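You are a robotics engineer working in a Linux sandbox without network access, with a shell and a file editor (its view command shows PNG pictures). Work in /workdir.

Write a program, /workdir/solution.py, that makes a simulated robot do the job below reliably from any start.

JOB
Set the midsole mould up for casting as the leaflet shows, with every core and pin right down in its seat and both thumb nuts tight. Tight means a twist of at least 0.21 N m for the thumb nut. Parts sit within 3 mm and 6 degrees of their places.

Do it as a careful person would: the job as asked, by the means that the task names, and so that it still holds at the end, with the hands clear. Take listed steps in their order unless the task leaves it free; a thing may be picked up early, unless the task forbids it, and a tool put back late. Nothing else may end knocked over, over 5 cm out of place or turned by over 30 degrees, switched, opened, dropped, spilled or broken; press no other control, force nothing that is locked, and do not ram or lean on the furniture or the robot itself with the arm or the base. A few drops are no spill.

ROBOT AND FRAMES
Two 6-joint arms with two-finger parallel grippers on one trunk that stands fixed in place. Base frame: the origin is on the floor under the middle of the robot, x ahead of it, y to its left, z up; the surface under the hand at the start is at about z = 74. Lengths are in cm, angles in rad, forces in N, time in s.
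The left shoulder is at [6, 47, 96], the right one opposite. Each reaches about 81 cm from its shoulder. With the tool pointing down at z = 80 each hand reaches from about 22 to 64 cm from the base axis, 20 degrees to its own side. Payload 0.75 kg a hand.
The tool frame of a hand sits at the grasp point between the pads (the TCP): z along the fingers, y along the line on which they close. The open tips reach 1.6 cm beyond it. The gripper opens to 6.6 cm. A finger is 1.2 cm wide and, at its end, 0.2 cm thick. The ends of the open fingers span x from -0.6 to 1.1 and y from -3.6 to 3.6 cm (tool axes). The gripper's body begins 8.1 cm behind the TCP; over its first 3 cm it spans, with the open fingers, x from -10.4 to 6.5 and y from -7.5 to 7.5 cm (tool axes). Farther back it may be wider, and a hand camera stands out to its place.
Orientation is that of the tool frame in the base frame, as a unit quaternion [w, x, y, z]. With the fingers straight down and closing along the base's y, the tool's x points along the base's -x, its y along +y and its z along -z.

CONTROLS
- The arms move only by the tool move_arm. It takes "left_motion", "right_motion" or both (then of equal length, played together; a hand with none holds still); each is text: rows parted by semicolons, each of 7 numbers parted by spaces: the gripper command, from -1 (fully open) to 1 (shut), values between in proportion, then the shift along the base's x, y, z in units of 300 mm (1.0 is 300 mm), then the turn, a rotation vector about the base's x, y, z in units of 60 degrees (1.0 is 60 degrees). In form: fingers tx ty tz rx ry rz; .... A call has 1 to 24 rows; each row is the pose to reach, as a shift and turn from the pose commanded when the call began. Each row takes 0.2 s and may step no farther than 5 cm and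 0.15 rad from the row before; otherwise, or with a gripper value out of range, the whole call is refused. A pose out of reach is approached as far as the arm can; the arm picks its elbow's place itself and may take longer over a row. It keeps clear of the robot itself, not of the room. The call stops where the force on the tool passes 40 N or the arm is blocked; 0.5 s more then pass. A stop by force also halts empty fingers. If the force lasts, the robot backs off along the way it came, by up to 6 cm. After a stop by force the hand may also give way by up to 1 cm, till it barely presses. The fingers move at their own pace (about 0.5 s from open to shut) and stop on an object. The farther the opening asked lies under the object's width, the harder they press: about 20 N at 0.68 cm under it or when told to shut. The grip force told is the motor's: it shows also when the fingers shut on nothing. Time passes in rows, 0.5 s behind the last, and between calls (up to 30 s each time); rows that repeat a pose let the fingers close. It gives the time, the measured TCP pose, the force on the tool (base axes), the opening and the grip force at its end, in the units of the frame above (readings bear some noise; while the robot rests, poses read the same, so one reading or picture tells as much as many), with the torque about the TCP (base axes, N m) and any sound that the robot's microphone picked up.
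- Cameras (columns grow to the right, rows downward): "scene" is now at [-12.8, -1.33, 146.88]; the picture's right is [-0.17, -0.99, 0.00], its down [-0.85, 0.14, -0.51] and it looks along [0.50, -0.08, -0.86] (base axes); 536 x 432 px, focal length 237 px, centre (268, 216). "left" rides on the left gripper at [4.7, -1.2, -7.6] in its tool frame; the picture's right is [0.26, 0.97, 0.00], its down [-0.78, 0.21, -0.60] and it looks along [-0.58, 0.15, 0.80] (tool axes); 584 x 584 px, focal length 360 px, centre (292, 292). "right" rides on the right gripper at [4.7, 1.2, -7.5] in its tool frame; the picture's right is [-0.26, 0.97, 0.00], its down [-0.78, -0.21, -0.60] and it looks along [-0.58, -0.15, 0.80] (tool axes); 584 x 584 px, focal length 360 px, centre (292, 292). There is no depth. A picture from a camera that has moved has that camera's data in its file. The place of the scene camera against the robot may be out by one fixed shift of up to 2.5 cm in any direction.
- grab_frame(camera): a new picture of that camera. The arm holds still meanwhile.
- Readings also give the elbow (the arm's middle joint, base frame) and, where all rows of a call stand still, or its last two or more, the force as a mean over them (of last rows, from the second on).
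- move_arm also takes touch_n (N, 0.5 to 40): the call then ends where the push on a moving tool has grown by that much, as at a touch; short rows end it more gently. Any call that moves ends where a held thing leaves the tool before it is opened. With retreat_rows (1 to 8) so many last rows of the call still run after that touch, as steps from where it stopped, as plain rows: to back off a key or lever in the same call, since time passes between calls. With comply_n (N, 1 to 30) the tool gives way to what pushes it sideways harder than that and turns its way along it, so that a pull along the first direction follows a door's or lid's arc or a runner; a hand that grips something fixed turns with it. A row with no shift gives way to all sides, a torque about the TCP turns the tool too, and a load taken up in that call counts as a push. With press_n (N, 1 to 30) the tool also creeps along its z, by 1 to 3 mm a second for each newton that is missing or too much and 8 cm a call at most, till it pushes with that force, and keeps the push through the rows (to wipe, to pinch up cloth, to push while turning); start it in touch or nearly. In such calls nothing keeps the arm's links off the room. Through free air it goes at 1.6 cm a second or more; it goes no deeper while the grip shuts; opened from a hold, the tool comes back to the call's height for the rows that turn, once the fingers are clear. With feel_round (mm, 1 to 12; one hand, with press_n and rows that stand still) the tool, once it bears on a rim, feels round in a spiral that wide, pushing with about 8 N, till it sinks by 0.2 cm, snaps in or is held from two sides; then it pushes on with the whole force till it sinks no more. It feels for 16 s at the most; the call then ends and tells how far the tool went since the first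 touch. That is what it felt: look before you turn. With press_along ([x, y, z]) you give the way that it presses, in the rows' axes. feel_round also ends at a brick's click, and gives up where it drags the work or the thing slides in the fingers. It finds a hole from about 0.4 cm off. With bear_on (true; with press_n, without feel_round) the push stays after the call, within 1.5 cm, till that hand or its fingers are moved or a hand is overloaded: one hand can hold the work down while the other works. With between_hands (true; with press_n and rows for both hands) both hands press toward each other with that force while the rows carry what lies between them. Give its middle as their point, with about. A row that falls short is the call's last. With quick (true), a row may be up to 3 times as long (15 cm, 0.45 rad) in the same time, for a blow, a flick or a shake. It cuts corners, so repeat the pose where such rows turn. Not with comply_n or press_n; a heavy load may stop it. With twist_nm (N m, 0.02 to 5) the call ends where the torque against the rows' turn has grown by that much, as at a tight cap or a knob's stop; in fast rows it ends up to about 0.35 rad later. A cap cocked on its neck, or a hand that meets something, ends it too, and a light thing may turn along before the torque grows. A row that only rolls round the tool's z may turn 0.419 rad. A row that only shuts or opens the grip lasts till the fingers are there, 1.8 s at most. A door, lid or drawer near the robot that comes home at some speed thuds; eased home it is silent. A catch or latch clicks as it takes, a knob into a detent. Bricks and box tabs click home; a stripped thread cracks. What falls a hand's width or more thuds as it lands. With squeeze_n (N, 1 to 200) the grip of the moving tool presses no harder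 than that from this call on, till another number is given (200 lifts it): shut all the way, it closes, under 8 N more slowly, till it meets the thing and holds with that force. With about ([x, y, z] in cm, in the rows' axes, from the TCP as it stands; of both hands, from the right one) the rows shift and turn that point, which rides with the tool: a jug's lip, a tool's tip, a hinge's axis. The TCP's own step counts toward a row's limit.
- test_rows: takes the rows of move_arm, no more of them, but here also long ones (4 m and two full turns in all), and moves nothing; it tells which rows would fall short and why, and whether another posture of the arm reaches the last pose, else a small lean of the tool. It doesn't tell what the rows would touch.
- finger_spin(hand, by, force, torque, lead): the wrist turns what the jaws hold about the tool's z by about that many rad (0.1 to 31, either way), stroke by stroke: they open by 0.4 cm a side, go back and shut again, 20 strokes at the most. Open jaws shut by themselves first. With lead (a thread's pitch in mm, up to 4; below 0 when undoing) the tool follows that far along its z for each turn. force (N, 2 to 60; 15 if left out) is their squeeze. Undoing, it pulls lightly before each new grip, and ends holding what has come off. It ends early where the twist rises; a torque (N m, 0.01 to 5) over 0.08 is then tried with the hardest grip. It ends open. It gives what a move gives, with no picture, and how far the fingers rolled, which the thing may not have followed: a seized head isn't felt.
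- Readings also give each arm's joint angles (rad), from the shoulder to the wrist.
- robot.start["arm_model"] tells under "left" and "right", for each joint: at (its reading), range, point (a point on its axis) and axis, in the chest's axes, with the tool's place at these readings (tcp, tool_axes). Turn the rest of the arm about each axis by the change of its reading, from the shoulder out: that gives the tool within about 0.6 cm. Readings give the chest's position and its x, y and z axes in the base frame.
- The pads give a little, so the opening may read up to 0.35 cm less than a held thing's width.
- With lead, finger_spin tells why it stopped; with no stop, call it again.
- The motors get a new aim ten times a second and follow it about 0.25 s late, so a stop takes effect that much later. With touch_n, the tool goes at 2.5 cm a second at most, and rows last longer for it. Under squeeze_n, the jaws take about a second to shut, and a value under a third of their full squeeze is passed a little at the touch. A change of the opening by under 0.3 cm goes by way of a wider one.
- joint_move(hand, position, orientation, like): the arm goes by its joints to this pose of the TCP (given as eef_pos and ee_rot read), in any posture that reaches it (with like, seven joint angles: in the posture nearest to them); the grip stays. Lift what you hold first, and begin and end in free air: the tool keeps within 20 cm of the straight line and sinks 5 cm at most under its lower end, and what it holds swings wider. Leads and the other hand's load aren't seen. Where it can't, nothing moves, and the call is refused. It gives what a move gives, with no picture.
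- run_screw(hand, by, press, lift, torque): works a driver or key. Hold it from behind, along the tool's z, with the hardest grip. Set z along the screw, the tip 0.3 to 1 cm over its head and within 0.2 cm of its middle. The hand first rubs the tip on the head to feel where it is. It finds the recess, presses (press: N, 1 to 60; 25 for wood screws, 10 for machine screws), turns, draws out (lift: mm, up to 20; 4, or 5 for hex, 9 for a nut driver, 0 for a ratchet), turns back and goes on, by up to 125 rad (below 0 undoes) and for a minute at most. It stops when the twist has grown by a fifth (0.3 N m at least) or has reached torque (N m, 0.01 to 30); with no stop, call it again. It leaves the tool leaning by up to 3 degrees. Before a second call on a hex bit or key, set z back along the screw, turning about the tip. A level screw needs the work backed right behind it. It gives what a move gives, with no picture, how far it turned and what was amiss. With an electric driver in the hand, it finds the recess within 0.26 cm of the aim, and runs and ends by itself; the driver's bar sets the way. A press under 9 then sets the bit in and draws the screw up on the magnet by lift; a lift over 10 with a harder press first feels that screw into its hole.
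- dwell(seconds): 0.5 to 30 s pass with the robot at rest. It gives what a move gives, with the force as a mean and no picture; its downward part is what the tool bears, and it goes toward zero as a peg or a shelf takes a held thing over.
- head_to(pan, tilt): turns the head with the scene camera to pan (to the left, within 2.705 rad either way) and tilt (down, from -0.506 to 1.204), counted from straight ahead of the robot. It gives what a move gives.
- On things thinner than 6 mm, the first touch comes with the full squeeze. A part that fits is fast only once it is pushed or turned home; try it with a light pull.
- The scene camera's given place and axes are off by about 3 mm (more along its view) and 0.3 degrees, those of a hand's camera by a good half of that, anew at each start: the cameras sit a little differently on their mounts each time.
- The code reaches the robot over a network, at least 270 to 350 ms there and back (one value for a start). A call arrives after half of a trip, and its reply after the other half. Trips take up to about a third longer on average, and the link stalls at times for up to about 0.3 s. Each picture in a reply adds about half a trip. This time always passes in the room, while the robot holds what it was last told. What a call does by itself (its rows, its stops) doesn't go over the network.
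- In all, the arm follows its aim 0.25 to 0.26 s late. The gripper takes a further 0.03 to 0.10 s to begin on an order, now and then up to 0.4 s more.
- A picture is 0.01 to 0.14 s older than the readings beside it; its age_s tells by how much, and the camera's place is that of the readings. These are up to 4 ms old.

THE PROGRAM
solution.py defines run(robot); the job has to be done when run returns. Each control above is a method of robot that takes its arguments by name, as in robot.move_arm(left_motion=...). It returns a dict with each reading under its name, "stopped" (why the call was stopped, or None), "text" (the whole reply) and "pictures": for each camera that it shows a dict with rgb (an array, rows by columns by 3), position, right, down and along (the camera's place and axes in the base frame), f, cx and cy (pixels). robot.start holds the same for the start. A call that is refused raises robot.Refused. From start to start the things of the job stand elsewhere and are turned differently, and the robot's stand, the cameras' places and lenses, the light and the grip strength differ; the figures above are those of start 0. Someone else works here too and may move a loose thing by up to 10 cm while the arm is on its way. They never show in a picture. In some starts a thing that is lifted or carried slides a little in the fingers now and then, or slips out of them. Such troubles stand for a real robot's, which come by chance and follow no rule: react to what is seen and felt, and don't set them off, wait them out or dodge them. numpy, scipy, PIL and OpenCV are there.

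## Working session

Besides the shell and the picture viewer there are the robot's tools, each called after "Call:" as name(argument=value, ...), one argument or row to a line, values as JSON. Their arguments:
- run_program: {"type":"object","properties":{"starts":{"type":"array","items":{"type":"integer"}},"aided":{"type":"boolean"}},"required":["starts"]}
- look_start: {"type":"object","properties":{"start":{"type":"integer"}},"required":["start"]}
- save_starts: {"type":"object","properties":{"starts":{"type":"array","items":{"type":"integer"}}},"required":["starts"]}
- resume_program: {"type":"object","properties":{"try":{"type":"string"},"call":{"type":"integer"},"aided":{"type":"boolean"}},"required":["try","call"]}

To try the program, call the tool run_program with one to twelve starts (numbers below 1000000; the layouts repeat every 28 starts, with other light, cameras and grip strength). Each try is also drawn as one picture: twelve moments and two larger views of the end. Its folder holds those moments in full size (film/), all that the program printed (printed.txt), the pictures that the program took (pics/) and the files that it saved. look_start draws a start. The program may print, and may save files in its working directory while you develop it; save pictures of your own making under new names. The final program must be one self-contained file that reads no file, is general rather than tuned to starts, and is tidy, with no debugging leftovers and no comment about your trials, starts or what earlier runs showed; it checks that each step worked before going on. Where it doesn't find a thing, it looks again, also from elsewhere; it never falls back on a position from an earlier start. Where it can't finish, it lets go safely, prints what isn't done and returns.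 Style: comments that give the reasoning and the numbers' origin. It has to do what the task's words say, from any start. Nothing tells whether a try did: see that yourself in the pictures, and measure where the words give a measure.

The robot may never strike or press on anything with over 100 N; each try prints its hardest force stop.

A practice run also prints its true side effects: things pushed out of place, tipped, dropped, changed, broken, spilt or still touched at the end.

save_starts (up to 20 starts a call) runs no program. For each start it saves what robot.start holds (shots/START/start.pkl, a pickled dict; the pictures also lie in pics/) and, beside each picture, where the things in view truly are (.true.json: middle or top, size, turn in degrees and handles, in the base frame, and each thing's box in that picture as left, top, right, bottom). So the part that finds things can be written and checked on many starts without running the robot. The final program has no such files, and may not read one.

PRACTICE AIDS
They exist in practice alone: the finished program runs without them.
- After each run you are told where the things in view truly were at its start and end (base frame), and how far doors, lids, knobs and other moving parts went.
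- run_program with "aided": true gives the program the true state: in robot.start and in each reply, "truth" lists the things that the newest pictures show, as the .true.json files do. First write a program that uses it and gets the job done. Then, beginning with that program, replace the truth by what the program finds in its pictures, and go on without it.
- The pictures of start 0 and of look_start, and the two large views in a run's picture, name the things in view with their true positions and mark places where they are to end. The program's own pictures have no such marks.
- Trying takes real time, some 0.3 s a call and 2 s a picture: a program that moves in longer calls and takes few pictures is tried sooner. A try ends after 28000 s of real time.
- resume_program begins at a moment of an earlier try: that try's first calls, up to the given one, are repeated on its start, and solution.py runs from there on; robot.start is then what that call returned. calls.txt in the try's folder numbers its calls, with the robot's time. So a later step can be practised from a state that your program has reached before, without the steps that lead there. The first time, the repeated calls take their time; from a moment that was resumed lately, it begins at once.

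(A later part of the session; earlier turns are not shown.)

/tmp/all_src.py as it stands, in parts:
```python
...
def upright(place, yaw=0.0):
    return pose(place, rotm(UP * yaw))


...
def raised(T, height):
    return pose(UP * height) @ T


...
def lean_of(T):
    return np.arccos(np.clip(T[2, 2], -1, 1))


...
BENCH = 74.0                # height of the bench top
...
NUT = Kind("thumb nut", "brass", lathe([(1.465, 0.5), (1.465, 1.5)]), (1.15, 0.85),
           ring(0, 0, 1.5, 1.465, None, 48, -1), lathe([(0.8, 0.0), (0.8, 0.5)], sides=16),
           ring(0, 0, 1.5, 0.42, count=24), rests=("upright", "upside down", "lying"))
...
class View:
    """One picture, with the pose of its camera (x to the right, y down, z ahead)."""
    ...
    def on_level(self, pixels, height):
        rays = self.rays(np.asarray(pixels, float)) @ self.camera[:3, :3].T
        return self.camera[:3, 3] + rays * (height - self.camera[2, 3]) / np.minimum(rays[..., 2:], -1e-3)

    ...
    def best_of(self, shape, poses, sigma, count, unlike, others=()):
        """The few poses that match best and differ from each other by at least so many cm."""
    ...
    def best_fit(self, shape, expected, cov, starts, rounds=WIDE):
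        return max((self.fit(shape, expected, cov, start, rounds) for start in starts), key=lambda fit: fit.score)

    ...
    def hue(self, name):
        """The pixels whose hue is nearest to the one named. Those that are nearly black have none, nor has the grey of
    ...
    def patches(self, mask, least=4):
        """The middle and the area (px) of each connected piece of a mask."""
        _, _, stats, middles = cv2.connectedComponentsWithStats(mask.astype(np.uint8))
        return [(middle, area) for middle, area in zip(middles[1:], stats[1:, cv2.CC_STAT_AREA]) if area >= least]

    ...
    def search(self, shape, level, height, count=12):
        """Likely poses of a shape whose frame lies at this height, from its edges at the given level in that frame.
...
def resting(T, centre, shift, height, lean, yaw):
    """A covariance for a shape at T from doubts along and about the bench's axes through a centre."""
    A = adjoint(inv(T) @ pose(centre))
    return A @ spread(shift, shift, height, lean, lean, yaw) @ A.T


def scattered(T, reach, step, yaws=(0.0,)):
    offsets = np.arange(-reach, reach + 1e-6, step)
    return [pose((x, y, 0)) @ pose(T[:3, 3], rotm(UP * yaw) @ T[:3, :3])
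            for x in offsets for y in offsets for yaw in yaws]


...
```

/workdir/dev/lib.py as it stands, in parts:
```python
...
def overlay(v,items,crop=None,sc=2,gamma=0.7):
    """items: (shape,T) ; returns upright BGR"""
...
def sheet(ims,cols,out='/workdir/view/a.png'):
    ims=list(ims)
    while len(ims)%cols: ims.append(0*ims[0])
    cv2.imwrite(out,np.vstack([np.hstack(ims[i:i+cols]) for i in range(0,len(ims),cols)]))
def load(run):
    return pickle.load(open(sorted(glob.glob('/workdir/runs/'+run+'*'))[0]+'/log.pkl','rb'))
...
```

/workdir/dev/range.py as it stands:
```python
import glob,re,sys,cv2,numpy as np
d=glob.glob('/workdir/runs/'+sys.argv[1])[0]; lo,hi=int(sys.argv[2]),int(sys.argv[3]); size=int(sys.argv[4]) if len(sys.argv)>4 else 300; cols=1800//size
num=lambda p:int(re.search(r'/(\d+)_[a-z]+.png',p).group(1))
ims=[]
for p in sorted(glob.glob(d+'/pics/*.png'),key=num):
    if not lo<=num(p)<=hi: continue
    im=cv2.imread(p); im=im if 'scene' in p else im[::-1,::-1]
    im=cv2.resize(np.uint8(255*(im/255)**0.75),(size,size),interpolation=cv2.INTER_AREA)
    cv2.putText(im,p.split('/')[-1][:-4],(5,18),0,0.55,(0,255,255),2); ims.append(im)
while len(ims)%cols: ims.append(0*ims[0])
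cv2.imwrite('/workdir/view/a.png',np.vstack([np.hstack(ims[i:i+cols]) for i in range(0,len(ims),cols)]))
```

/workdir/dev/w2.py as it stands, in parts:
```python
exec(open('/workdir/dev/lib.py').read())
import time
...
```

View /workdir/view/l042.png

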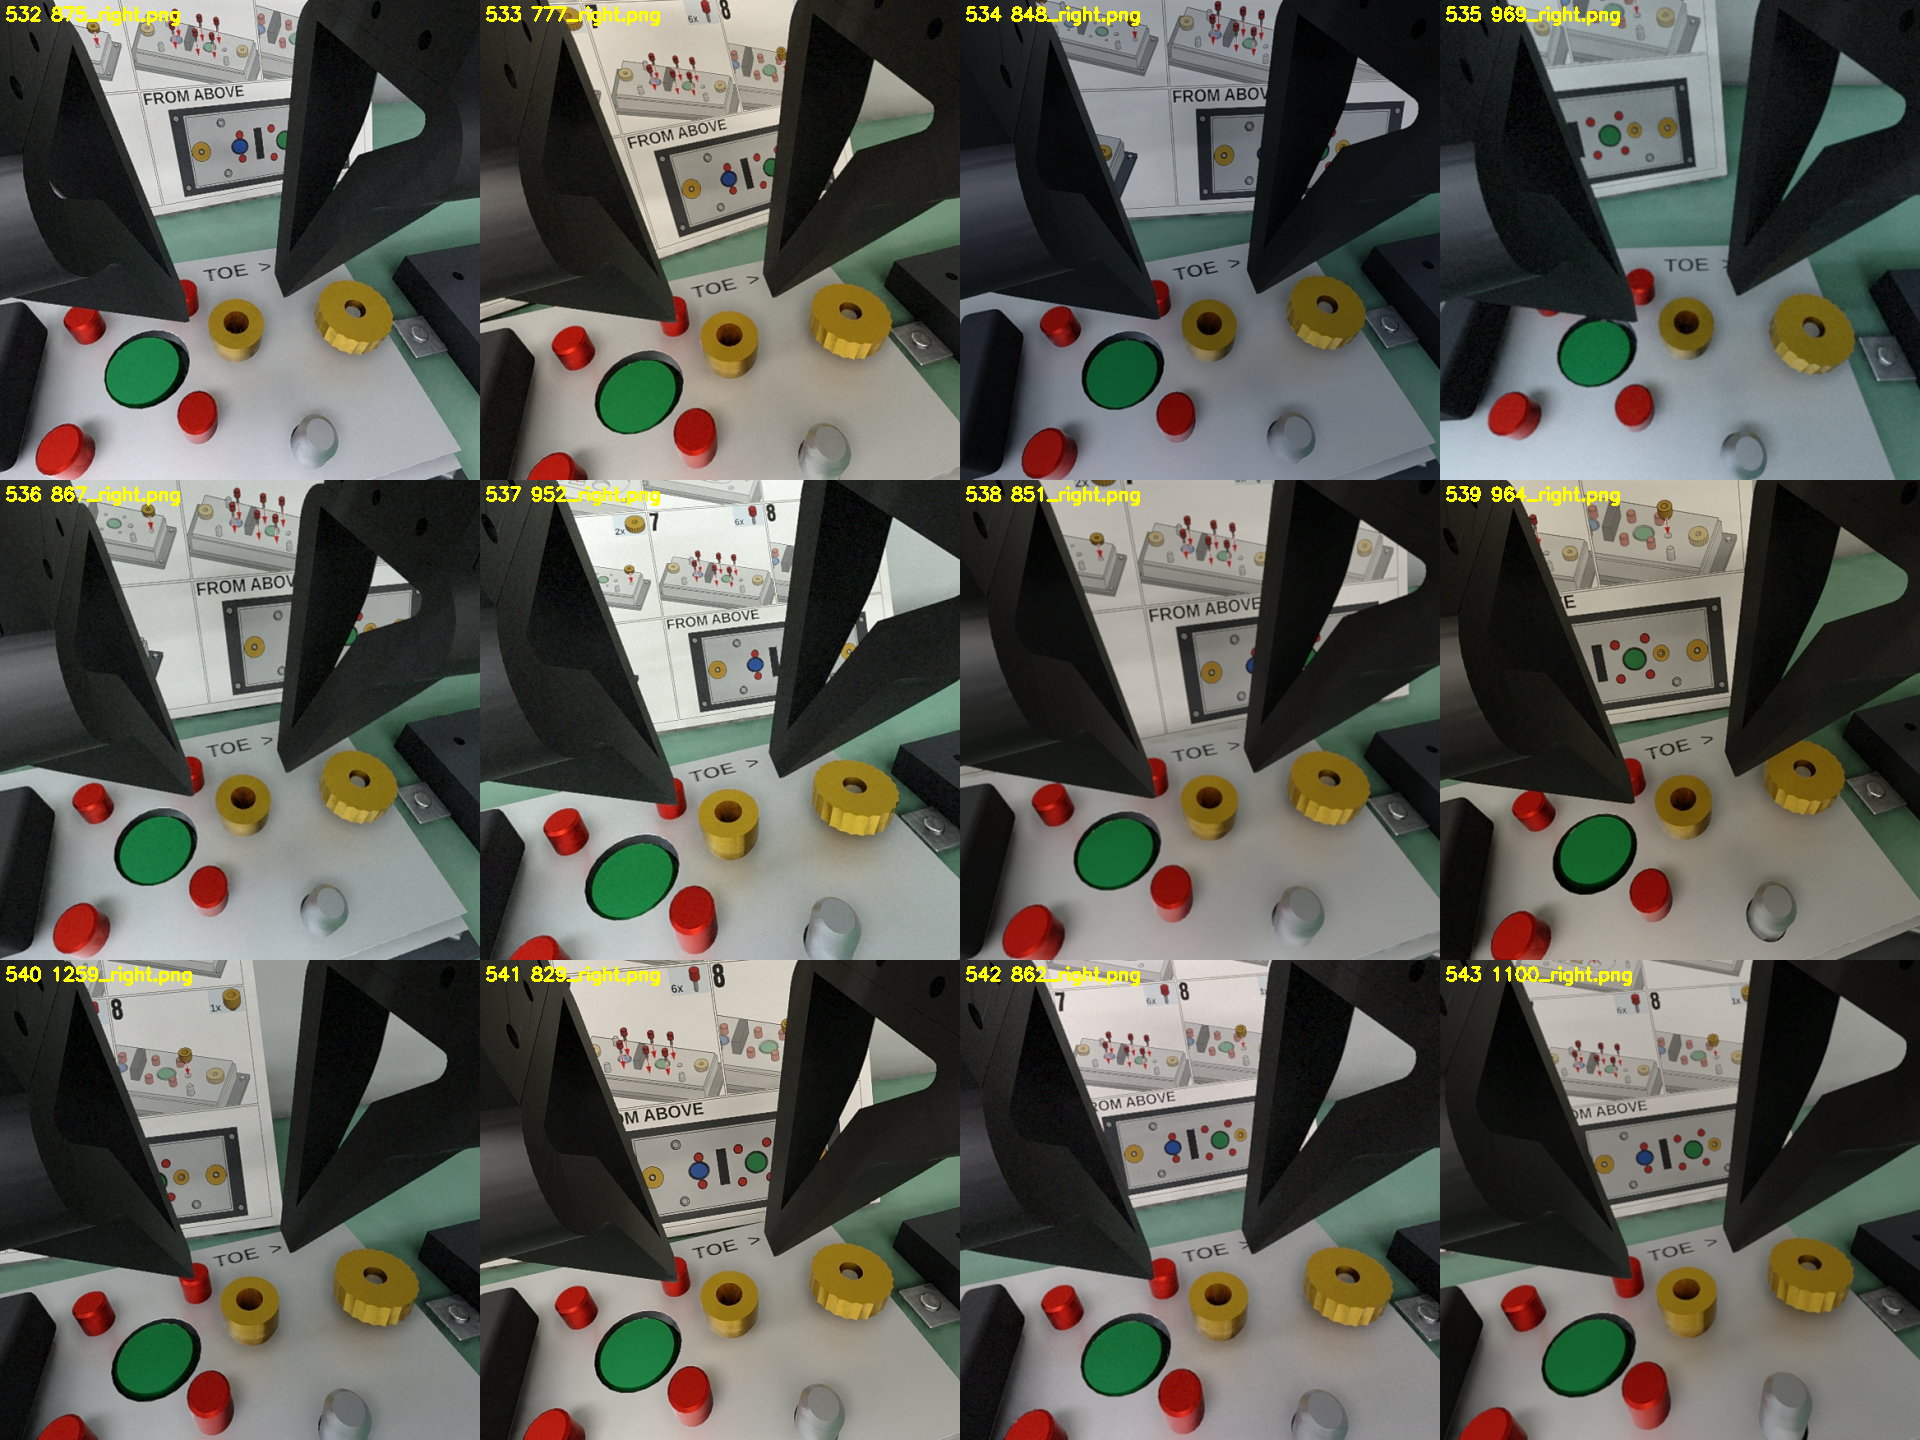

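```bash
cd /workdir; python3 - <<'E'
import glob,re,json,numpy as np
d='/workdir/runs/042_start539'
num=lambda p:int(re.search(r'/(\d+)_[a-z]+.json',p).group(1))
for p in sorted(glob.glob(d+'/pics/*.json'),key=num):
    n=num(p)
    if 240<n<620:
        j=json.load(open(p)); o=np.array(j['position']); a=np.array(j['along']); print(p.split('/')[-1][:-5],np.round(o,0),np.round(o+a*(75-o[2])/a[2],0)[:2],end=' | ')
E
```

```text
241_right [ 41. -41.  89.] [ 57. -47.] | 247_right [ 42. -40.  89.] [ 55. -47.] | 249_right [ 40. -19.  89.] [53. -9.] | 263_right [ 40. -18.  91.] [54. -8.] | 265_right [22. -7. 92.] [33.  6.] | 267_right [25.  6. 85.] [42.  3.] | 275_right [22.  1. 84.] [38. -1.] | 277_right [31. -4. 93.] [61. -7.] | 279_right [40. -4. 90.] [67. -7.] | 290_right [41. -4. 90.] [70. -7.] | 292_right [33.  4. 87.] [46. 20.] | 298_left [33. -5. 96.] [ 80. -15.] | 300_left [37. -5. 91.] [ 77. -15.] | 302_left [31. -8. 88.] [198.  -7.] | 304_left [44. 21. 85.] [55. 16.] | 308_left [33. 40. 88.] [46. 40.] | 310_left [40. 22. 87.] [50. 19.] | 313_left [45. 20. 84.] [56. 16.] | 317_left [40. 22. 88.] [51. 18.] | 319_left [45. 21. 84.] [56. 16.] | 323_left [40. 22. 88.] [51. 18.] | 325_left [45. 21. 84.] [56. 16.] | 330_left [40. 22. 88.] [51. 18.] | 334_right [34.  8. 80.] [52. 23.] | 336_right [35.  7. 81.] [52. 27.] | 338_right [34.  8. 81.] [57. 28.] | 350_right [35.  8. 81.] [54. 27.] | 353_right [ 56. -24.  87.] [21.  4.] | 355_right [ 55. -24.  86.] [27. -1.] | 371_right [ 50. -23.  91.] [ 46. -13.] | 391_right [ 50. -22.  89.] [ 46. -14.] | 405_right [ 50. -22.  90.] [ 46. -13.] | 423_right [ 50. -22.  88.] [ 46. -14.] | 439_right [ 50. -22.  88.] [ 46. -14.] | 456_right [ 50. -22.  88.] [ 46. -14.] | 484_right [ 50. -22.  88.] [ 46. -14.] | 497_right [ 44. -17.  90.]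 [ 56. -21.] | 500_left [46. 21. 84.] [55. 17.] | 504_left [40. 22. 88.] [51. 18.] | 506_left [45. 20. 84.] [56. 17.] | 510_left [40. 22. 88.] [51. 18.] | 512_left [45. 21. 84.] [56. 16.] | 517_left [40. 22. 87.] [51. 18.] | 519_left [45. 21. 84.] [56. 16.] | 523_left [41. 22. 88.] [51. 18.] | 525_left [45. 20. 84.] [56. 17.] | 529_left [40. 22. 88.] [51. 18.] | 531_left [45. 21. 84.] [56. 16.] | 535_left [40. 22. 88.] [51. 18.] | 537_left [45. 21. 84.] [56. 16.] | 541_left [40. 22. 87.] [51. 18.] | 544_left [45. 20. 84.] [56. 17.] | 548_left [40. 22. 88.] [51. 18.] | 550_left [45. 20. 84.] [56. 16.] | 554_left [40. 22. 87.] [51. 18.] | 556_left [46. 21. 84.] [56. 16.] | 560_left [40. 22. 88.] [51. 18.] | 562_left [50. 26. 86.] [51. 19.] | 564_left [46. 19. 88.] [52. 18.] | 566_left [45. 13. 86.] [51. 18.] | 569_left [46. 22. 85.] [56. 16.] | 575_left [46. 21. 85.] [55. 16.] | 577_left [42.  3. 89.] [60.  7.] | 590_left [42.  3. 88.] [60.  9.] | 597_left [42.  2. 88.] [60.  8.] | 606_left [42.  3. 88.] [60.  8.] | 
```

```bash
cd /workdir; python3 dev/range.py 042_start539 500 575 300
```

```text
(no output)
```

View /workdir/view/a.png

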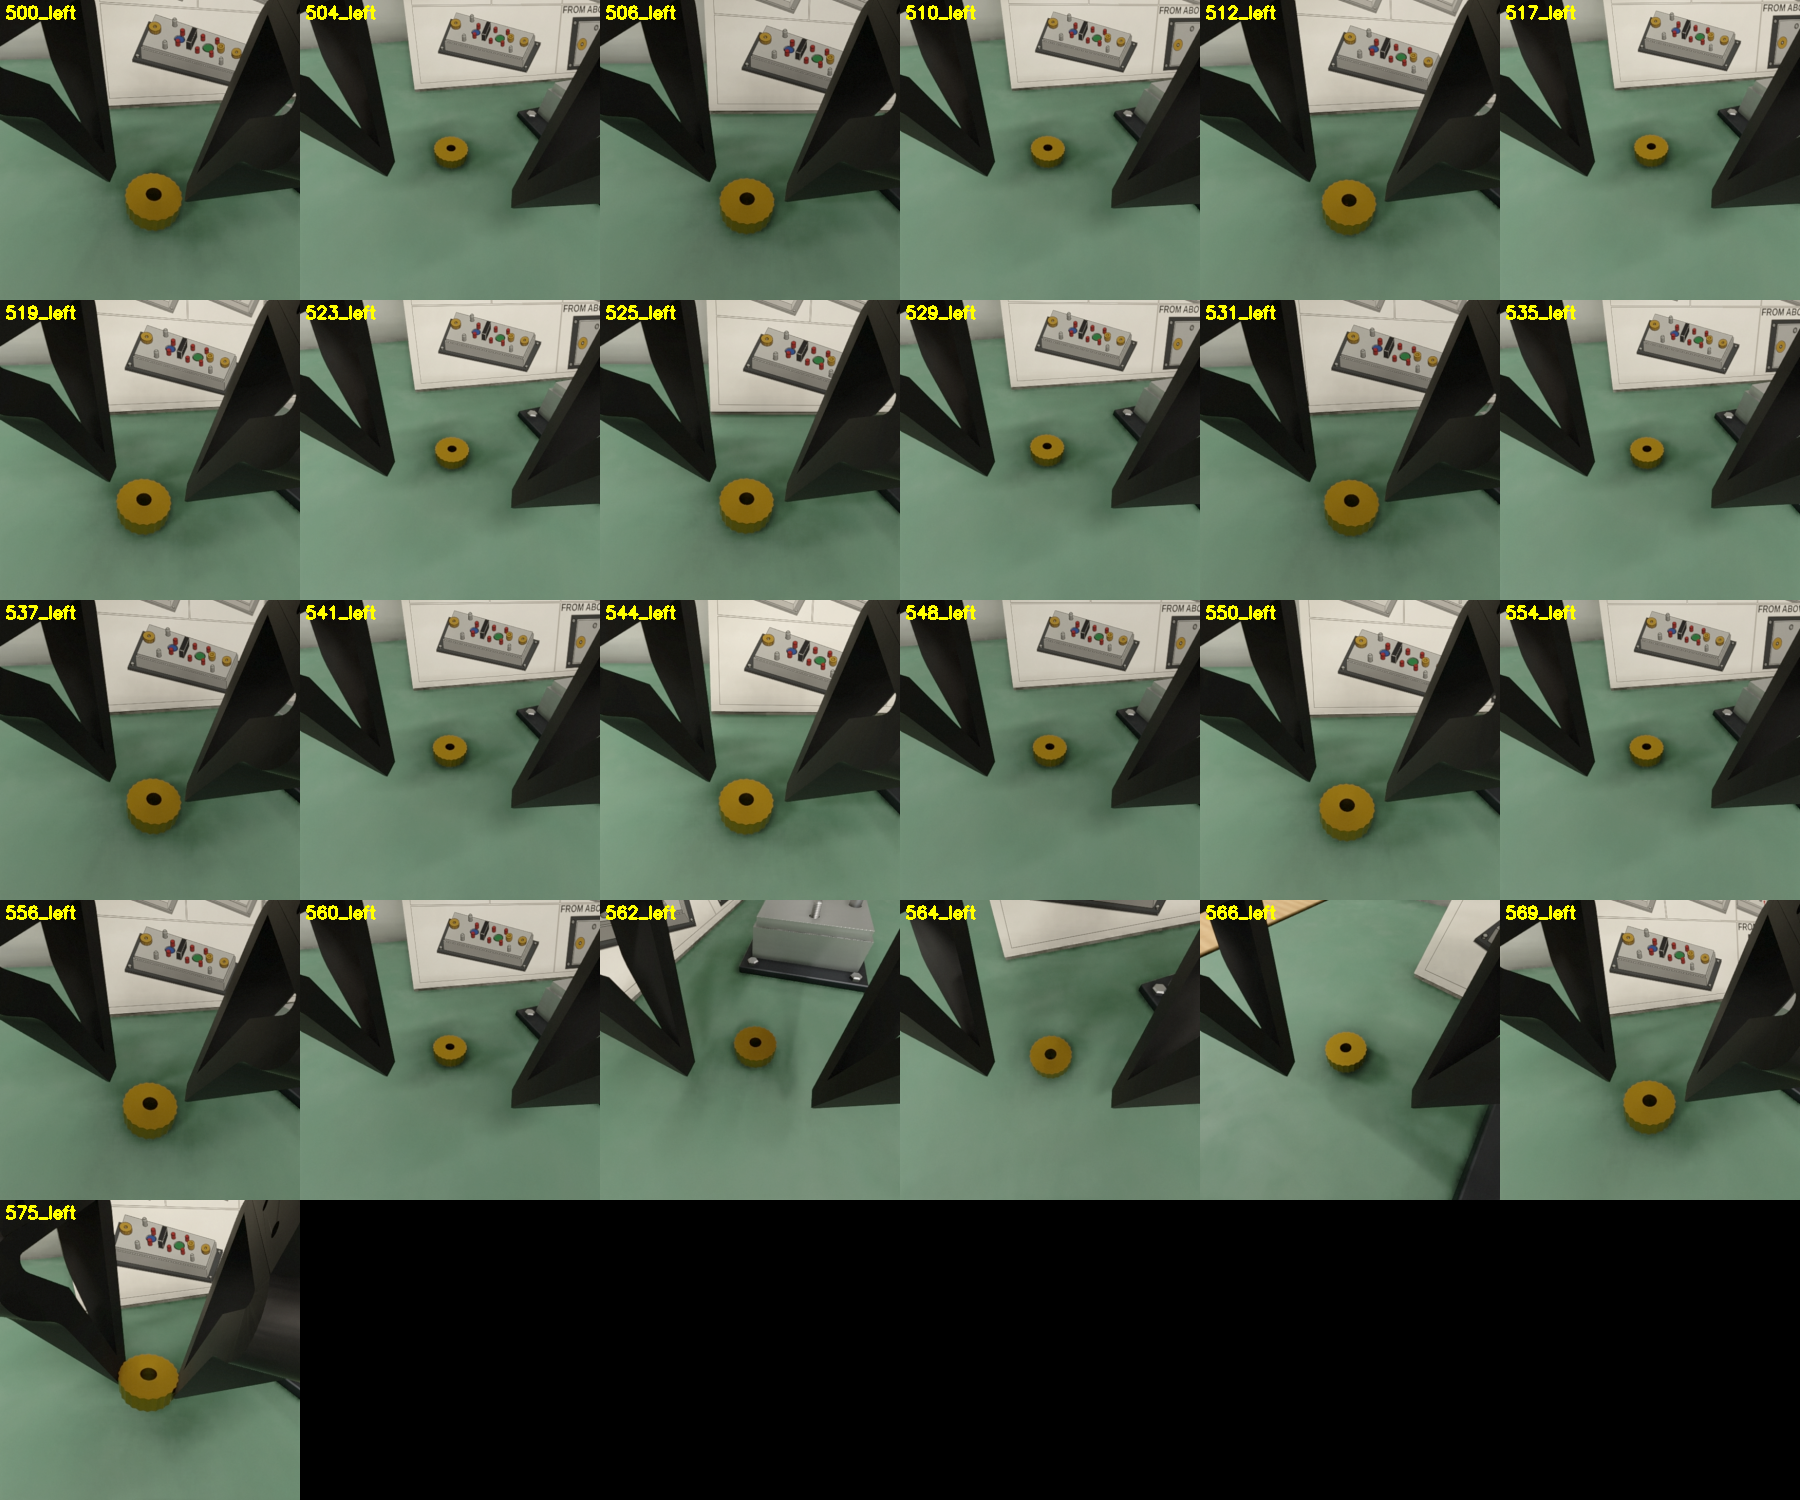

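```bash
cd /workdir; cat src/30_vision.py
```

```text
# ---------------------------------------------------------------- fitting shapes to pictures

class Fit:
    """A shape's pose as found in a picture, how many edge points were matched, and how many were in sight. The score
    tells rival fits apart; info is what the picture tells of a twist in the shape's frame (an inverse covariance)."""

    def __init__(self, T, count=0.0, in_sight=0.0, score=0.0, info=None):
        self.T, self.count, self.in_sight, self.score, self.info = T, count, in_sight, score, info
        self.share = count / max(in_sight, 1.0)


class View:
    """One picture, with the pose of its camera (x to the right, y down, z ahead)."""

    CELL = 3                # px; coarseness of the map of what stands in the way
    NARROW = ((4, 1.0), (2.5, 0.9), (2.5, 0.9))          # rounds of (search reach, blur), px
    WIDE = ((14, 2.5), (8, 1.8), (5, 1.2)) + NARROW[1:]

    def __init__(self, picture):
        self.rgb = picture["rgb"].astype(np.float32)
        self.f = picture["f"]
        self.centre = np.array([picture["cx"], picture["cy"]]) - 0.5
        self.size = np.array(self.rgb.shape[1::-1])
        axes = np.array([picture["right"], picture["down"], picture["along"]]).T
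        self.camera = pose(picture["position"], Rotation.from_matrix(axes).as_matrix())
        self.blurs, self.hues = {}, None
        u, v = np.meshgrid(*(np.arange(1, n + 1, self.CELL) for n in self.size))
        self.cells = self.rays(np.dstack([u, v]))
        self.hand = np.full(u.shape, 1e3, np.float32)
        self.depth = self.hand

    def rays(self, pixels):
        flat = (pixels - self.centre) / self.f
        return np.concatenate([flat, np.ones(flat.shape[:-1] + (1,))], -1)

    def pixels(self, points):
        """Where points given in the camera's frame show."""
        return points[..., :2] / np.maximum(points[..., 2:], 0.5) * self.f + self.centre

    def project(self, points):
        return self.pixels(apply(inv(self.camera), points))

    def on_level(self, pixels, height):
        rays = self.rays(np.asarray(pixels, float)) @ self.camera[:3, :3].T
        return self.camera[:3, 3] + rays * (height - self.camera[2, 3]) / np.minimum(rays[..., 2:], -1e-3)

    def inside(self, pixels, border=4):
        return ((pixels > border) & (pixels < self.size - 1 - border)).all(-1)

    def depth_of(self, solids):
        """The depth at which the solids begin, cell by cell and widened by one cell."""
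        depth = np.full(self.hand.shape, 1e3, np.float32)
        for solid in solids:
            solid = solid.at(inv(self.camera))
            window = np.s_[:, :]
            if solid.points[:, 2].max() < 0.5:
                continue
            if solid.points[:, 2].min() > 0.5:
                cells = self.pixels(solid.points) / self.CELL
                low, high = np.maximum(cells.min(0), 0).astype(int), np.maximum(cells.max(0) + 2, 0).astype(int)
                window = np.s_[low[1]:high[1], low[0]:high[0]]
            if depth[window].size:
                depth[window] = np.minimum(depth[window], solid.hit(np.zeros(3), self.cells[window]))
        return cv2.erode(depth, np.ones((3, 3)))

    def blocked_by(self, solids):
        """Names what may stand in front of the shapes looked for next, besides the hand."""
        self.depth = np.minimum(self.hand, self.depth_of(solids))

    def in_sight(self, pixels, depth):
        cell = np.clip(pixels / self.CELL, 0, np.array(self.depth.shape[::-1]) - 1).astype(int)
        return self.depth[cell[..., 1], cell[..., 0]] > depth - 0.1

    def blurred(self, sigma):
        if sigma not in self.blurs:
            self.blurs[sigma] = cv2.GaussianBlur(self.rgb, (0, 0), sigma)
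        return self.blurs[sigma]

    def colours(self, pixels, sigma):
        return cv2.remap(self.blurred(sigma), pixels.astype(np.float32), None, cv2.INTER_LINEAR,
                         borderMode=cv2.BORDER_REPLICATE)

    def lay(self, M, table):
        """Pixels, unit normals (toward the stronger side) and depths of the edges of a shape at M in the camera."""
        points = apply(M, table[:, :3])
        pixels = self.pixels(points)
        along, toward = (self.pixels(points + 0.01 * table[:, k:k + 3] @ M[:3, :3].T) - pixels for k in (3, 6))
        normals = unit(np.c_[-along[:, 1], along[:, 0]])
        return pixels, normals * np.sign((toward * normals).sum(1))[:, None], points[:, 2]

    def seek(self, table, pixels, normals, depth, reach, sigma):
        """Searches across each edge for a step of its colour. Gives the step's distance and its contrast."""
        pitch = max(0.5, sigma / 2)
        count = int(reach / pitch) + 2
        offsets = np.arange(-count, count + 1) * pitch
        track = pixels[:, None] + offsets[:, None] * normals[:, None]
        beside = 1.5 * max(sigma, 1) * np.c_[-normals[:, 1], normals[:, 0]][:, None]
        rgb = sum(self.colours(track + k * beside, sigma) for k in (-1, 0, 1)) / 3
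        level = np.einsum("nkc,nc->nk", rgb, table[:, 9:12])
        rise = (level[:, 2:] - level[:, :-2]) * (sigma + 0.6) / (2 * pitch)
        rise = np.where(table[:, 13:] > 0, np.abs(rise), rise)
        # A step counts against the brightness around it, so that dim pictures do as well as bright ones.
        contrast = rise / (rgb[:, 1:-1].mean(-1) + 25)
        peak = np.zeros(rise.shape, bool)
        peak[:, 1:-1] = (rise[:, 1:-1] >= rise[:, :-2]) & (rise[:, 1:-1] > rise[:, 2:])
        contrast = np.maximum(contrast, 0) * (peak & self.in_sight(track[:, 1:-1], depth[:, None]))
        offsets = offsets[1:-1]
        liking = contrast / (contrast + 0.06) * np.exp(-0.5 * (offsets / (0.8 * reach)) ** 2)
        rows, best = np.arange(len(table)), np.clip(liking.argmax(1), 1, len(offsets) - 2)
        before, top, after = (rise[rows, best + k] for k in (-1, 0, 1))
        fraction = np.clip(0.5 * (before - after) / np.minimum(before - 2 * top + after, -1e-6), -0.5, 0.5)
        # Mere shading rises just as much some pixels to either side.
        shading = np.minimum(*(rise[rows, np.clip(best + k, 0, len(offsets) - 1)] for k in (-5, 5)))
        sharp = np.clip(1 - shading / np.maximum(top, 1e-6), 0, 1)
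        return offsets[best] + pitch * fraction, contrast[rows, best] * sharp

    def sightings(self, shape, T, reach, sigma):
        """The edge points of a shape at T that are in sight: their table, and in the picture their normals, where
        they were found and with what contrast."""
        M = inv(self.camera) @ T
        table = shape(inv(M)[:3, 3])
        pixels, normals, depth = self.lay(M, table)
        seen = (depth > 2) & self.inside(pixels) & self.in_sight(pixels, depth)
        if seen.sum() < 10:
            return []
        offset, contrast = self.seek(table[seen], pixels[seen], normals[seen], depth[seen], reach, sigma)
        return [(self, table[seen], normals[seen], pixels[seen] + offset[:, None] * normals[seen], contrast)]

    def misses(self, T, table, normals, found):
        """How far edge points were found from where they would show at T, and how a twist of T changes that."""
        M = inv(self.camera) @ T
        points = apply(M, table[:, :3])
        slope = np.c_[normals, -(normals * points[:, :2]).sum(1) / points[:, 2]] * self.f / points[:, 2:] @ M[:3, :3]
        return np.c_[((found - self.pixels(points)) * normals).sum(1), slope, np.cross(table[:, :3], slope)]

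    def fit(self, shape, expected, cov, start=None, rounds=WIDE, others=()):
        """Moves a shape until its edges lie on those of this picture and of any others. shape(eye) gives its edges
        as seen from a place in its own frame; expected and cov say what is known of its pose beforehand."""
        T, prior = expected if start is None else start, np.linalg.inv(cov)
        for reach, sigma in rounds:
            seen = [sighting for view in (self, *others) for sighting in view.sightings(shape, T, reach, sigma)]
            if not seen:
                return Fit(T)
            weights = np.concatenate([table[:, 12] for _, table, *_ in seen])
            contrast = np.concatenate([contrast for *_, contrast in seen])
            # Grain alone makes contrasts of about 0.008.
            strength, scale = np.clip((contrast - 0.008) / 0.05, 0, 1) * weights, max(0.7, reach / 4)
            for _ in range(5):
                rows = np.vstack([view.misses(T, *points) for view, *points, _ in seen])
                miss, jacobian = rows[:, 0], rows[:, 1:]
                # Neighbouring points err alike, so each counts as if it were twice as noisy as the scale.
                weight = strength / (1 + (miss / scale) ** 2) ** 2 / (2 * scale) ** 2
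                info = jacobian.T @ (jacobian * weight[:, None])
                pull = jacobian.T @ (weight * miss) - prior @ untwist(inv(expected) @ T)
                T = T @ twist(np.linalg.solve(info + prior, pull))
        matched = np.abs(miss) < 1.3
        score = (matched * contrast / (contrast + 0.1) - 0.2) @ weights
        return Fit(T, strength @ matched, weights.sum(), score, info)

    def match(self, table, poses, sigma):
        """How well the edges lie on steps of their colour, for each of many poses."""
        M = inv(self.camera) @ poses
        points = np.einsum("kij,nj->kni", M[:, :3, :3], table[:, :3]) + M[:, None, :3, 3]
        pixels = self.pixels(points)
        along, toward = (self.pixels(points + 0.01 * np.einsum("kij,nj->kni", M[:, :3, :3], table[:, k:k + 3]))
                         - pixels for k in (3, 6))
        normals = unit(np.dstack([-along[..., 1], along[..., 0]]))
        normals *= np.sign((toward * normals).sum(-1))[..., None] * sigma
        strong, weak = self.colours(pixels + normals, sigma), self.colours(pixels - normals, sigma)
        rise = ((strong - weak) * table[:, 9:12]).sum(-1) / ((strong + weak).mean(-1) / 2 + 25)
        rise = np.where(table[:, 13] > 0, np.abs(rise), rise)
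        seen = self.inside(pixels) & self.in_sight(pixels, points[..., 2])
        return (rise / (np.abs(rise) + 0.15) * seen) @ table[:, 12] / table[:, 12].sum()

    def best_of(self, shape, poses, sigma, count, unlike, others=()):
        """The few poses that match best and differ from each other by at least so many cm."""
        poses, score = np.array(poses), 0.0
        for view in (self, *others):
            table = shape(apply(inv(poses[len(poses) // 2]), view.camera[:3, 3]))
            table = table[::max(1, len(table) // 160)]
            score += np.concatenate([view.match(table, poses[k:k + 1000], sigma) for k in range(0, len(poses), 1000)])
        corners = np.einsum("kij,nj->kni", poses[:, :3, :3], table[::8, :3]) + poses[:, None, :3, 3]
        chosen = []
        for _ in range(count):
            best = score.argmax()
            chosen.append(poses[best])
            score = np.where(np.linalg.norm(corners - corners[best], axis=-1).max(1) < unlike, -1, score)
        return chosen

    def best_fit(self, shape, expected, cov, starts, rounds=WIDE):
        return max((self.fit(shape, expected, cov, start, rounds) for start in starts), key=lambda fit: fit.score)

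    def find(self, shape, expected, cov, swing):
        """As fit, for a shape that may show up to swing (rad) away from where it is expected."""
        steps = np.arange(-swing, swing + 1e-6, 0.014)
        turns = [(a, b, c) for a in steps for b in steps for c in np.arange(-0.08, 0.09, 0.04)]
        poses = np.tile(np.eye(4), (len(turns), 1, 1))
        poses[:, :3, :3] = Rotation.from_rotvec(turns).as_matrix()
        poses = self.camera @ poses @ inv(self.camera) @ expected
        return self.best_fit(shape, expected, cov, [expected] + self.best_of(shape, poses, 3.5, 6, 1.0))

    def in_fingers(self, kind, tool, gripped):
        """Fits the part in the fingers, and tells whether it has slid between the pads. Where it was gripped is
        known better than one picture can tell, so that is given up only for a clearly better fit."""
        pivot = pose(TIP - 0.4 * UP)
        expected, A = tool @ gripped, adjoint(inv(gripped) @ pivot)
        firm = A @ spread(0.08, 0.05, 0.08, 0.01, 0.015, 0.02) @ A.T
        fit = self.fit(kind.edges, expected, firm, rounds=self.WIDE[1:])
        steps = np.arange(-0.96, 1.0, 0.12)
        shifts = np.array([pose((x, 0, z)) for x in steps for z in steps])
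        leans = np.array([pivot @ twist((0, 0, 0, 0, lean, 0)) @ inv(pivot) for lean in np.arange(-0.48, 0.5, 0.12)])
        poses = (tool @ shifts[:, None] @ leans @ gripped).reshape(-1, 4, 4)
        blur, rounds = (3.0, self.WIDE) if kind is PLATE else (1.0, self.WIDE[2:])
        slid = self.best_fit(kind.edges, expected, A @ spread(0.4, 0.06, 0.4, 0.015, 0.15, 0.03) @ A.T,
                             [expected] + self.best_of(kind.edges, poses, blur, 8, 0.15), rounds)
        return (slid, True) if slid.score > fit.score + 0.06 * fit.in_sight + 1 else (fit, False)

    def oval_yaw(self, kind, T):
        """The turn of an upright oval core; None if too little of it shows. Its length and width differ by only a
        millimetre, and its walls mirror the bench, so this goes by the rim of its top face alone. The rim is found
        in linear light, where blur doesn't shift it, and not where the chamfer shows under 3 px wide."""
        light = cv2.GaussianBlur((self.rgb / 255) ** 2.2, (0, 0), 0.6)
        table = ring(0, 0, kind.height, *kind.rim[:, :2].max(0), 120)
        offsets, rows = np.arange(-3.5, 3.51, 0.25), np.arange(len(table))
        for reach in (2.0, 1.5, 1.2):
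            M, rim = inv(self.camera) @ T, table[:, :3]
            pixels, normals, depth = self.lay(M, table)

            def shown(shift):
                return ((self.pixels(apply(M, rim + shift)) - pixels) * normals).sum(1)

            track, beside = pixels[:, None] + offsets[:, None] * normals[:, None], normals[:, None, ::-1] * (-1, 1)
            profile = sum(cv2.remap(light, np.float32(track + k * beside), None, cv2.INTER_CUBIC)
                          for k in (-1, 0, 1)) / 3
            step = profile[:, 20:25].mean(1) - profile[:, 4:9].mean(1)
            rise = ((profile[:, 2:] - profile[:, :-2]) * unit(step)[:, None]).sum(-1)
            best = np.clip((rise * (np.abs(offsets[1:-1]) <= reach)).argmax(1), 1, len(offsets) - 4)
            before, top, after = (rise[rows, best + k] for k in (-1, 0, 1))
            fraction = np.clip(0.5 * (before - after) / np.minimum(before - 2 * top + after, -1e-9), -0.5, 0.5)
            miss = offsets[best + 1] + 0.25 * fraction
            contrast = np.linalg.norm(step, axis=1) / (profile.mean((1, 2)) + 0.006)
            chamfer, seen = shown(0.11 * table[:, 6:9] - 0.23 * UP), self.inside(pixels) & self.in_sight(pixels, depth)
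            if seen.mean() < 0.85:
                return None
            strength = (seen * (top >= np.maximum(before, after)) * contrast ** 2 / (contrast ** 2 + 1.5) *
                        np.where((chamfer < 0) | (chamfer > 3), 1.0, 0.03))
            # The unknowns: shifts in x and y, the turn, the size, and a slight stretch along the line of sight.
            flat, ahead = rim * (1, 1, 0), unit(inv(M)[:3, 3] * (1, 1, 0))
            motions = [*np.eye(3)[:2], np.cross(UP, flat), flat, np.outer(flat @ ahead, ahead)]
            jacobian, x = np.column_stack([100 * shown(0.01 * motion) for motion in motions]), np.zeros(5)
            for _ in range(6):
                weight = 4 * strength / (1 + ((miss - jacobian @ x) / 0.35) ** 2)
                info = jacobian.T @ (jacobian * weight[:, None]) + np.linalg.inv(spread(0.3, 0.3, 1.0, 0.02, 0.002))
                x = np.linalg.solve(info, jacobian.T @ (weight * miss))
            T = T @ upright((x[0], x[1], 0), x[2])
            table[:, :2] *= 1 + x[3]
        return yaw_of(T)

    # ---- colours

    def hue(self, name):
        """The pixels whose hue is nearest to the one named. Those that are nearly black have none, nor has the grey of
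        the rack and the mould's base, which is far darker than the bench."""
        if self.hues is None:
            light = np.log(self.blurred(0.9) + 6)
            ratios = light[..., None, ::2] - light[..., None, 1:2]
            self.hues = np.square(ratios - np.float32(list(HUES.values()))).sum(-1).argmin(-1)
            self.hues[light.max(-1) < np.log(32)] = -1
            light, bench = light.mean(-1), self.hue("bench")
            self.hues[self.hue("steel") & (light < light[bench].sum() / (bench.sum() + 1) - 0.5)] = -1
        return self.hues == list(HUES).index(name)

    def patches(self, mask, least=4):
        """The middle and the area (px) of each connected piece of a mask."""
        _, _, stats, middles = cv2.connectedComponentsWithStats(mask.astype(np.uint8))
        return [(middle, area) for middle, area in zip(middles[1:], stats[1:, cv2.CC_STAT_AREA]) if area >= least]

    def cover(self, solids):
        """The pixels that the solids take up."""
        mask = np.zeros(self.rgb.shape[:2], np.uint8)
        for solid in solids:
            points = apply(inv(self.camera), solid.points)
            if points[:, 2].min() > 0.5:
                cv2.fillConvexPoly(mask, cv2.convexHull((8 * self.pixels(points)).astype(np.int32)), 1, shift=3)
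        return mask > 0

    # ---- the whole bench, from above

    GRID = np.dstack(np.meshgrid(np.arange(10, 95, 0.4), np.arange(-75, 75, 0.4)))

    def from_above(self, image, height):
        pixels = self.project(np.dstack([self.GRID, np.full(self.GRID.shape[:2], height)]))
        return cv2.remap(image, pixels.astype(np.float32), None, cv2.INTER_LINEAR, borderMode=cv2.BORDER_REPLICATE)

    def search(self, shape, level, height, count=12):
        """Likely poses of a shape whose frame lies at this height, from its edges at the given level in that frame.
        They are laid over the view from above in all places and at all turns."""
        table = shape(np.array([0, 0, 1e3]))
        table = table[np.abs(table[:, 2] - level) < 0.01]
        light = np.log(self.from_above(self.blurred(0.8) @ np.float32(GREY), height + level) + 20)
        slopes = np.dstack(np.gradient(cv2.GaussianBlur(light, (0, 0), 1.0))[::-1])
        slopes /= np.linalg.norm(slopes, axis=-1, keepdims=True) + 0.04
        yaws, scores = np.arange(0, 2 * np.pi, np.pi / 45), []
        for yaw in yaws:
            turned, kernel = edges_at(upright((0, 0, 0), yaw), table), np.zeros((121, 121, 2), np.float32)
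            x, y = (turned[:, :2] / 0.4 + 60.5).astype(int).T
            np.add.at(kernel, (y, x), unit(turned[:, 6:8]))
            scores.append(sum(cv2.filter2D(slopes[..., k], -1, kernel[..., k]) for k in (0, 1)))
        scores, poses = np.array(scores), []
        best, turn = scores.max(0), scores.argmax(0)
        for _ in range(count):
            cell = np.unravel_index(best.argmax(), best.shape)
            poses.append(upright((*self.GRID[cell], height), yaws[turn[cell]]))
            best[np.linalg.norm(self.GRID - self.GRID[cell], axis=-1) < 3] = -np.inf
        return poses
```

```bash
cd /workdir; cat > dev/w7.py <<'E'
exec(open('/workdir/dev/lib.py').read())
def pic(n,side='left',run='042_start539'):
    f='/workdir/runs/%s/pics/%d_%s'%(run,n,side); return View(dict(json.load(open(f+'.json')),rgb=cv2.imread(f+'.png')[...,::-1]))
ims=[]
for n in (304,313,500,504,506,510,512,519,525,556,560,569):
    v=pic(n); px=max((p for p in v.patches(v.hue('brass'),300) if p[0][1]<400),key=lambda p:p[1])[0]
    c=v.on_level(px,75.1); T=upright((*c[:2],BENCH))
    out=[]
    for h in (1.5,0.04):
        st=v.best_of(NUT.edges,[raised(S,z) for S in scattered(T,1.2,0.15) for z in (np.arange(-1.5,1.6,.3) if h>1 else [0])],2.0,3,0.4)
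        f=v.best_fit(NUT.edges,T,resting(T,c,1,h,0.05 if h>1 else 0.005,0.3),st); out.append((f.T[:3,3].round(2),round(lean_of(f.T),3),round(f.share,2)))
        if h>1: ims.append(overlay(v,[(NUT.edges,f.T)],crop=320))
    print(n,out)
sheet(ims,6)
E
python3 dev/w7.py
```

```text
304 [(array([50.9 , 18.31, 74.2 ]), np.float64(0.016), np.float64(0.97)), (array([51.01, 18.24, 74.02]), np.float64(0.001), np.float64(0.76))]
313 [(array([50.93, 18.26, 74.17]), np.float64(0.013), np.float64(0.96)), (array([51.02, 18.21, 74.01]), np.float64(0.0), np.float64(0.74))]
500 [(array([50.93, 18.27, 74.15]), np.float64(0.011), np.float64(0.98)), (array([51.  , 18.22, 74.03]), np.float64(0.001), np.float64(0.78))]
504 [(array([50.95, 18.34, 74.2 ]), np.float64(0.015), np.float64(0.96)), (array([51.11, 18.27, 74.01]), np.float64(0.0), np.float64(0.96))]
506 [(array([50.91, 18.27, 74.17]), np.float64(0.017), np.float64(0.97)), (array([51.  , 18.22, 74.02]), np.float64(0.001), np.float64(0.74))]
510 [(array([50.98, 18.32, 74.19]), np.float64(0.015), np.float64(0.96)), (array([51.12, 18.25, 74.02]), np.float64(0.001), np.float64(0.95))]
512 [(array([50.94, 18.31, 74.16]), np.float64(0.013), np.float64(0.98)), (array([51.02, 18.25, 74.02]), np.float64(0.001), np.float64(0.82))]
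519 [(array([50.91, 18.29, 74.18]), np.float64(0.014), np.float64(0.98)), (array([51.01, 18.23, 74.02]), np.float64(0.001), np.float64(0.78))]
525 [(array([50.9 , 18.29, 74.18]), np.float64(0.016), np.float64(0.97)), (array([51.  , 18.23, 74.02]), np.float64(0.001), np.float64(0.73))]
556 [(array([50.92, 18.3 , 74.15]), np.float64(0.014), np.float64(1.0)), (array([51.  , 18.24, 74.03]), np.float64(0.001), np.float64(0.8))]
560 [(array([50.96, 18.35, 74.21]), np.float64(0.019), np.float64(0.94)), (array([51.11, 18.28, 74.01]), np.float64(0.001), np.float64(0.97))]
569 [(array([50.92, 18.31, 74.16]), np.float64(0.012), np.float64(0.97)), (array([51.  , 18.23, 74.01]), np.float64(0.0), np.float64(0.88))]
```

Call:
save_starts(
  starts=[539],
)

```text
shots/539: start.pkl, pics/000_scene.true.json, pics/000_right.true.json, pics/000_left.true.json
```

```bash
cd /workdir; cat dev/rp.py | head -50; cat dev/dbg.py | head -60; ls runs/042_start539/pics | grep png | sort -n | head -30 | tr '\n' ' '
```

```text
"""rp.py RUN [N]: offline replay"""
import sys,os; os.chdir('/tmp'); exec(compile(open('/workdir/solution.py').read(),'/workdir/solution.py','exec'))
_S['echo']=len(sys.argv)>3
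try: _job(Spy(None,(sys.argv[1],int(sys.argv[2]) if sys.argv[2:] else None)))
except EndOfLog: print('end of log')
except AssertionError as e: print('diverged',e)
# ---- development only: tracing
import time as _time
_T = []; _S = {}
def _tr(*a):
    r = _S['robot']; _T.append('%4d %5.0f ' % (r.n, r.log[-1]['out'].get('t', 0)) + ' '.join(str(x) for x in a))
    if _S.get('echo'): print(_T[-1])
def _true(kind, p):
    ts = _S['robot'].things(kind.name)
    if not ts: return ''
    t = min(ts, key=lambda t: np.linalg.norm(np.array(t['centre']) - p)); return 'TRUE %s y%d t%d' % (t['centre'], t['yaw'], t['tilt'])
def _wrap(cls, name, after=None, before=None):
    old = getattr(cls, name)
    def new(self, *a, **k):
        ctx = before(self, *a, **k) if before else None
        try: out = old(self, *a, **k)
        except Setback as e:
            if not hasattr(e, 'told'): e.told = 1; _tr('SETBACK in', name, ':', str(e)[:150])
            raise
        if after: after(self, out, ctx, *a, **k)
        return out
    setattr(cls, name, new)
def _mm(v): return np.round(np.array(v) * 10, 1)
def _desc(arm, T): return 'tilt%.2f az%.2f st%.1f' % (-np.arcsin(T[2, 0]), np.arctan2(-T[0, 1], T[1, 1]), arm.strain(arm.joints_for(T)))
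def _keep(view, what, T):
    _S['robot'].log[view.n].setdefault('fits', []).append((what, inv(view.camera) @ T)); _S['robot'].log[view.n]['depth'] = view.hand.astype(np.float16)
_fit = View.fit
def _fit2(self, shape, *a, **k):
    f = _fit(self, shape, *a, **k); f.shape = shape; self.fits = getattr(self, 'fits', []) + [f]; return f
View.fit = _fit2
def _best(view, shape, since=0):
    fs = [f for f in getattr(view, 'fits', [])[since:] if f.shape == shape]
    f = max(fs, key=lambda f: f.score) if fs else None
    return '%.2f/%d' % (f.share, f.count) if f else '-'
def _looked(s, v, c): v.n = _S['robot'].n
_wrap(Arm, 'look', _looked)
_wrap(Arm, 'learn', lambda s, o, c, view, fit, real, *a: (_tr('   learn', s.side[0], 'rack' if fit.shape is rack_edges else 'mould', '%.2f/%d' % (fit.share, fit.count), 'innov', _mm(c), 'rest', _mm((fit.T - real)[:3, 3])),
      _keep(view, 'rack' if fit.shape is rack_edges else 'mould' if fit.shape is mould_edges else 'cover plate', fit.T)), lambda s, view, fit, real, *a: (fit.T - real)[:3, 3])
_wrap(Arm, 'measure_mount', lambda s, o, c, v: _tr('   mount', s.mounted, _mm((s.mount - s.given_mount)[:3, 3])))
_wrap(Arm, 'settle', lambda s, o, c, point, goal, *a: _tr('   settle', _mm(c[1] - goal), '->', _mm(apply(s.tool, point) - goal), _S['robot'].n - c[0], 'F', s.force), lambda s, point, *a: (_S['robot'].n, apply(s.tool, point)))
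_wrap(Arm, 'shift', lambda s, o, c, point, *goals, **k: k.get('bear') and _tr('   push' if len(goals) < 4 else '   circle', _mm(apply(s.tool, point) - goals[-1]), 'goal z %.2f' % goals[-1][2], 'F', s.force, 'w', s.width, _true(s.load.kind, apply(s.tool, point)) if s.load else ''))
_wrap(Arm, 'grip', lambda s, o, c, w: w == 0 and _tr('   shut', s.width, s.reading[s.side + '_gripper_force']))
_wrap(Arm, 'send')
_wrap(Arm, 'follow', lambda s, o, c, *a, **k: k.get('bear') and _tr('   turn', 'w', s.width, 'T', s.reading[s.side + '_ft_torque'], 'F', s.force, (s.reading['stopped'] or '')[:20], _true(NUT, apply(s.tool, TIP))))
_wrap(Bench, 'measure', lambda s, o, c, view, part, *a: (_tr('   measure', part.kind.name, o, _best(view, part.kind.edges), 'moved', _mm((part.T - c)[:3, 3]), 'at', part.T[:3, 3].round(1), 'yaw %.1f+-%.1f' % (np.degrees(yaw_of(part.T)), np.degrees(part.yaw_doubt)), _true(part.kind, part.middle)), _keep(view, part.kind.name, part.T)), lambda s, view, part, *a: part.T)
def _noticed(s, o, c, view):
    for p in c:
        if p not in s.parts: _tr('   gone', p.kind.name, p.T[:3, 3].round(1))
    for p in s.parts:
        if p not in c:
            _tr('   new', p.kind.name, p.T[:3, 3].round(1), 'yaw %.0f lean %.0f' % (np.degrees(yaw_of(p.T)), np.degrees(lean_of(p.T))), '' if p.vague else _true(p.kind, p.middle))
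            if not p.vague: _keep(view, p.kind.name, p.T)
_wrap(Bench, 'notice', _noticed, lambda s, view: list(s.parts))
_wrap(Bench, 'lay_out', lambda s, o, c, v, w: _tr('layout', o, *[(T[:3, 3].round(1), round(np.degrees(yaw_of(T)), 1)) for T in (s.mould, s.rack, s.leaflet) if T is not None]))
_wrap(Hands, 'see_load', lambda s, o, c, view: (_tr('   load', _best(view, s.arm.load.kind.edges), 'SLID' if s.arm.gripped is not c else '', 'vs grip', _mm((s.arm.held - c)[:3, 3]), 'lean %.1f yaw %.1f' % (np.degrees(lean_of(s.arm.load.T)), np.degrees(yaw_of(s.arm.load.T))), _true(s.arm.load.kind, s.arm.load.middle)), _keep(view, s.arm.load.kind.name, s.arm.load.T)), lambda s, v: s.arm.gripped)
_wrap(Hands, 'take', None, lambda s, m: _tr('TAKE', m.part.kind.name, m.arm.side, 'cost %.1f' % m.cost, _desc(m.arm, m.part.T @ m.take_turn @ m.grip), '|', _desc(m.arm, m.goal @ m.grip), 'tip', apply(m.grip, TIP).round(1), '' if m.final else 'RELAY %s' % m.goal[:2, 3].round()))
_wrap(Hands, 'insert', lambda s, o, c, g, d: _tr(' inserted'), lambda s, g, d: _tr(' insert at', (inv(s.bench.mould) @ g)[:3, 3].round(1)))
_wrap(Hands, 'views_of', None, lambda s, p, *a: _tr(' views of', np.round(p, 1), a))
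_wrap(Job, 'height_in', lambda s, o, c, view, seat, *a: (_tr('   height', seat.kind.name, None if o is None else round(o * 10, 1), _best(view, seat.kind.edges, c), 'yaw %.1f' % np.degrees(yaw_of(inv(s.bench.mould) @ seat.part.T)), _true(seat.kind, seat.part.middle)), _keep(view, seat.kind.name, s.seen @ seat.part.T)), lambda s, view, seat, *a: len(getattr(view, 'fits', [])))
for _n in ('rack_up', 'lower', 'lay', 'overview', 'calibrate', 'recover', 'tighten', 'wrench', 'sweep', 'confirm', 'find', 'study', 'survey'):
    _wrap(Job, _n, None, (lambda n: lambda s, *a, **k: _tr(' ' + n) if n not in ('find', 'study', 'confirm', 'sweep') else None)(_n))
000_left.png 000_right.png 000_scene.png 005_scene.png 008_right.png 010_right.png 013_right.png 016_right.png 019_right.png 022_right.png 031_right.png 035_right.png 037_right.png 051_right.png 053_right.png 056_right.png 058_right.png 061_right.png 064_right.png 066_right.png 071_right.png 075_right.png 084_right.png 087_right.png 089_right.png 092_right.png 094_right.png 096_right.png 099_right.png 102_right.png 
```

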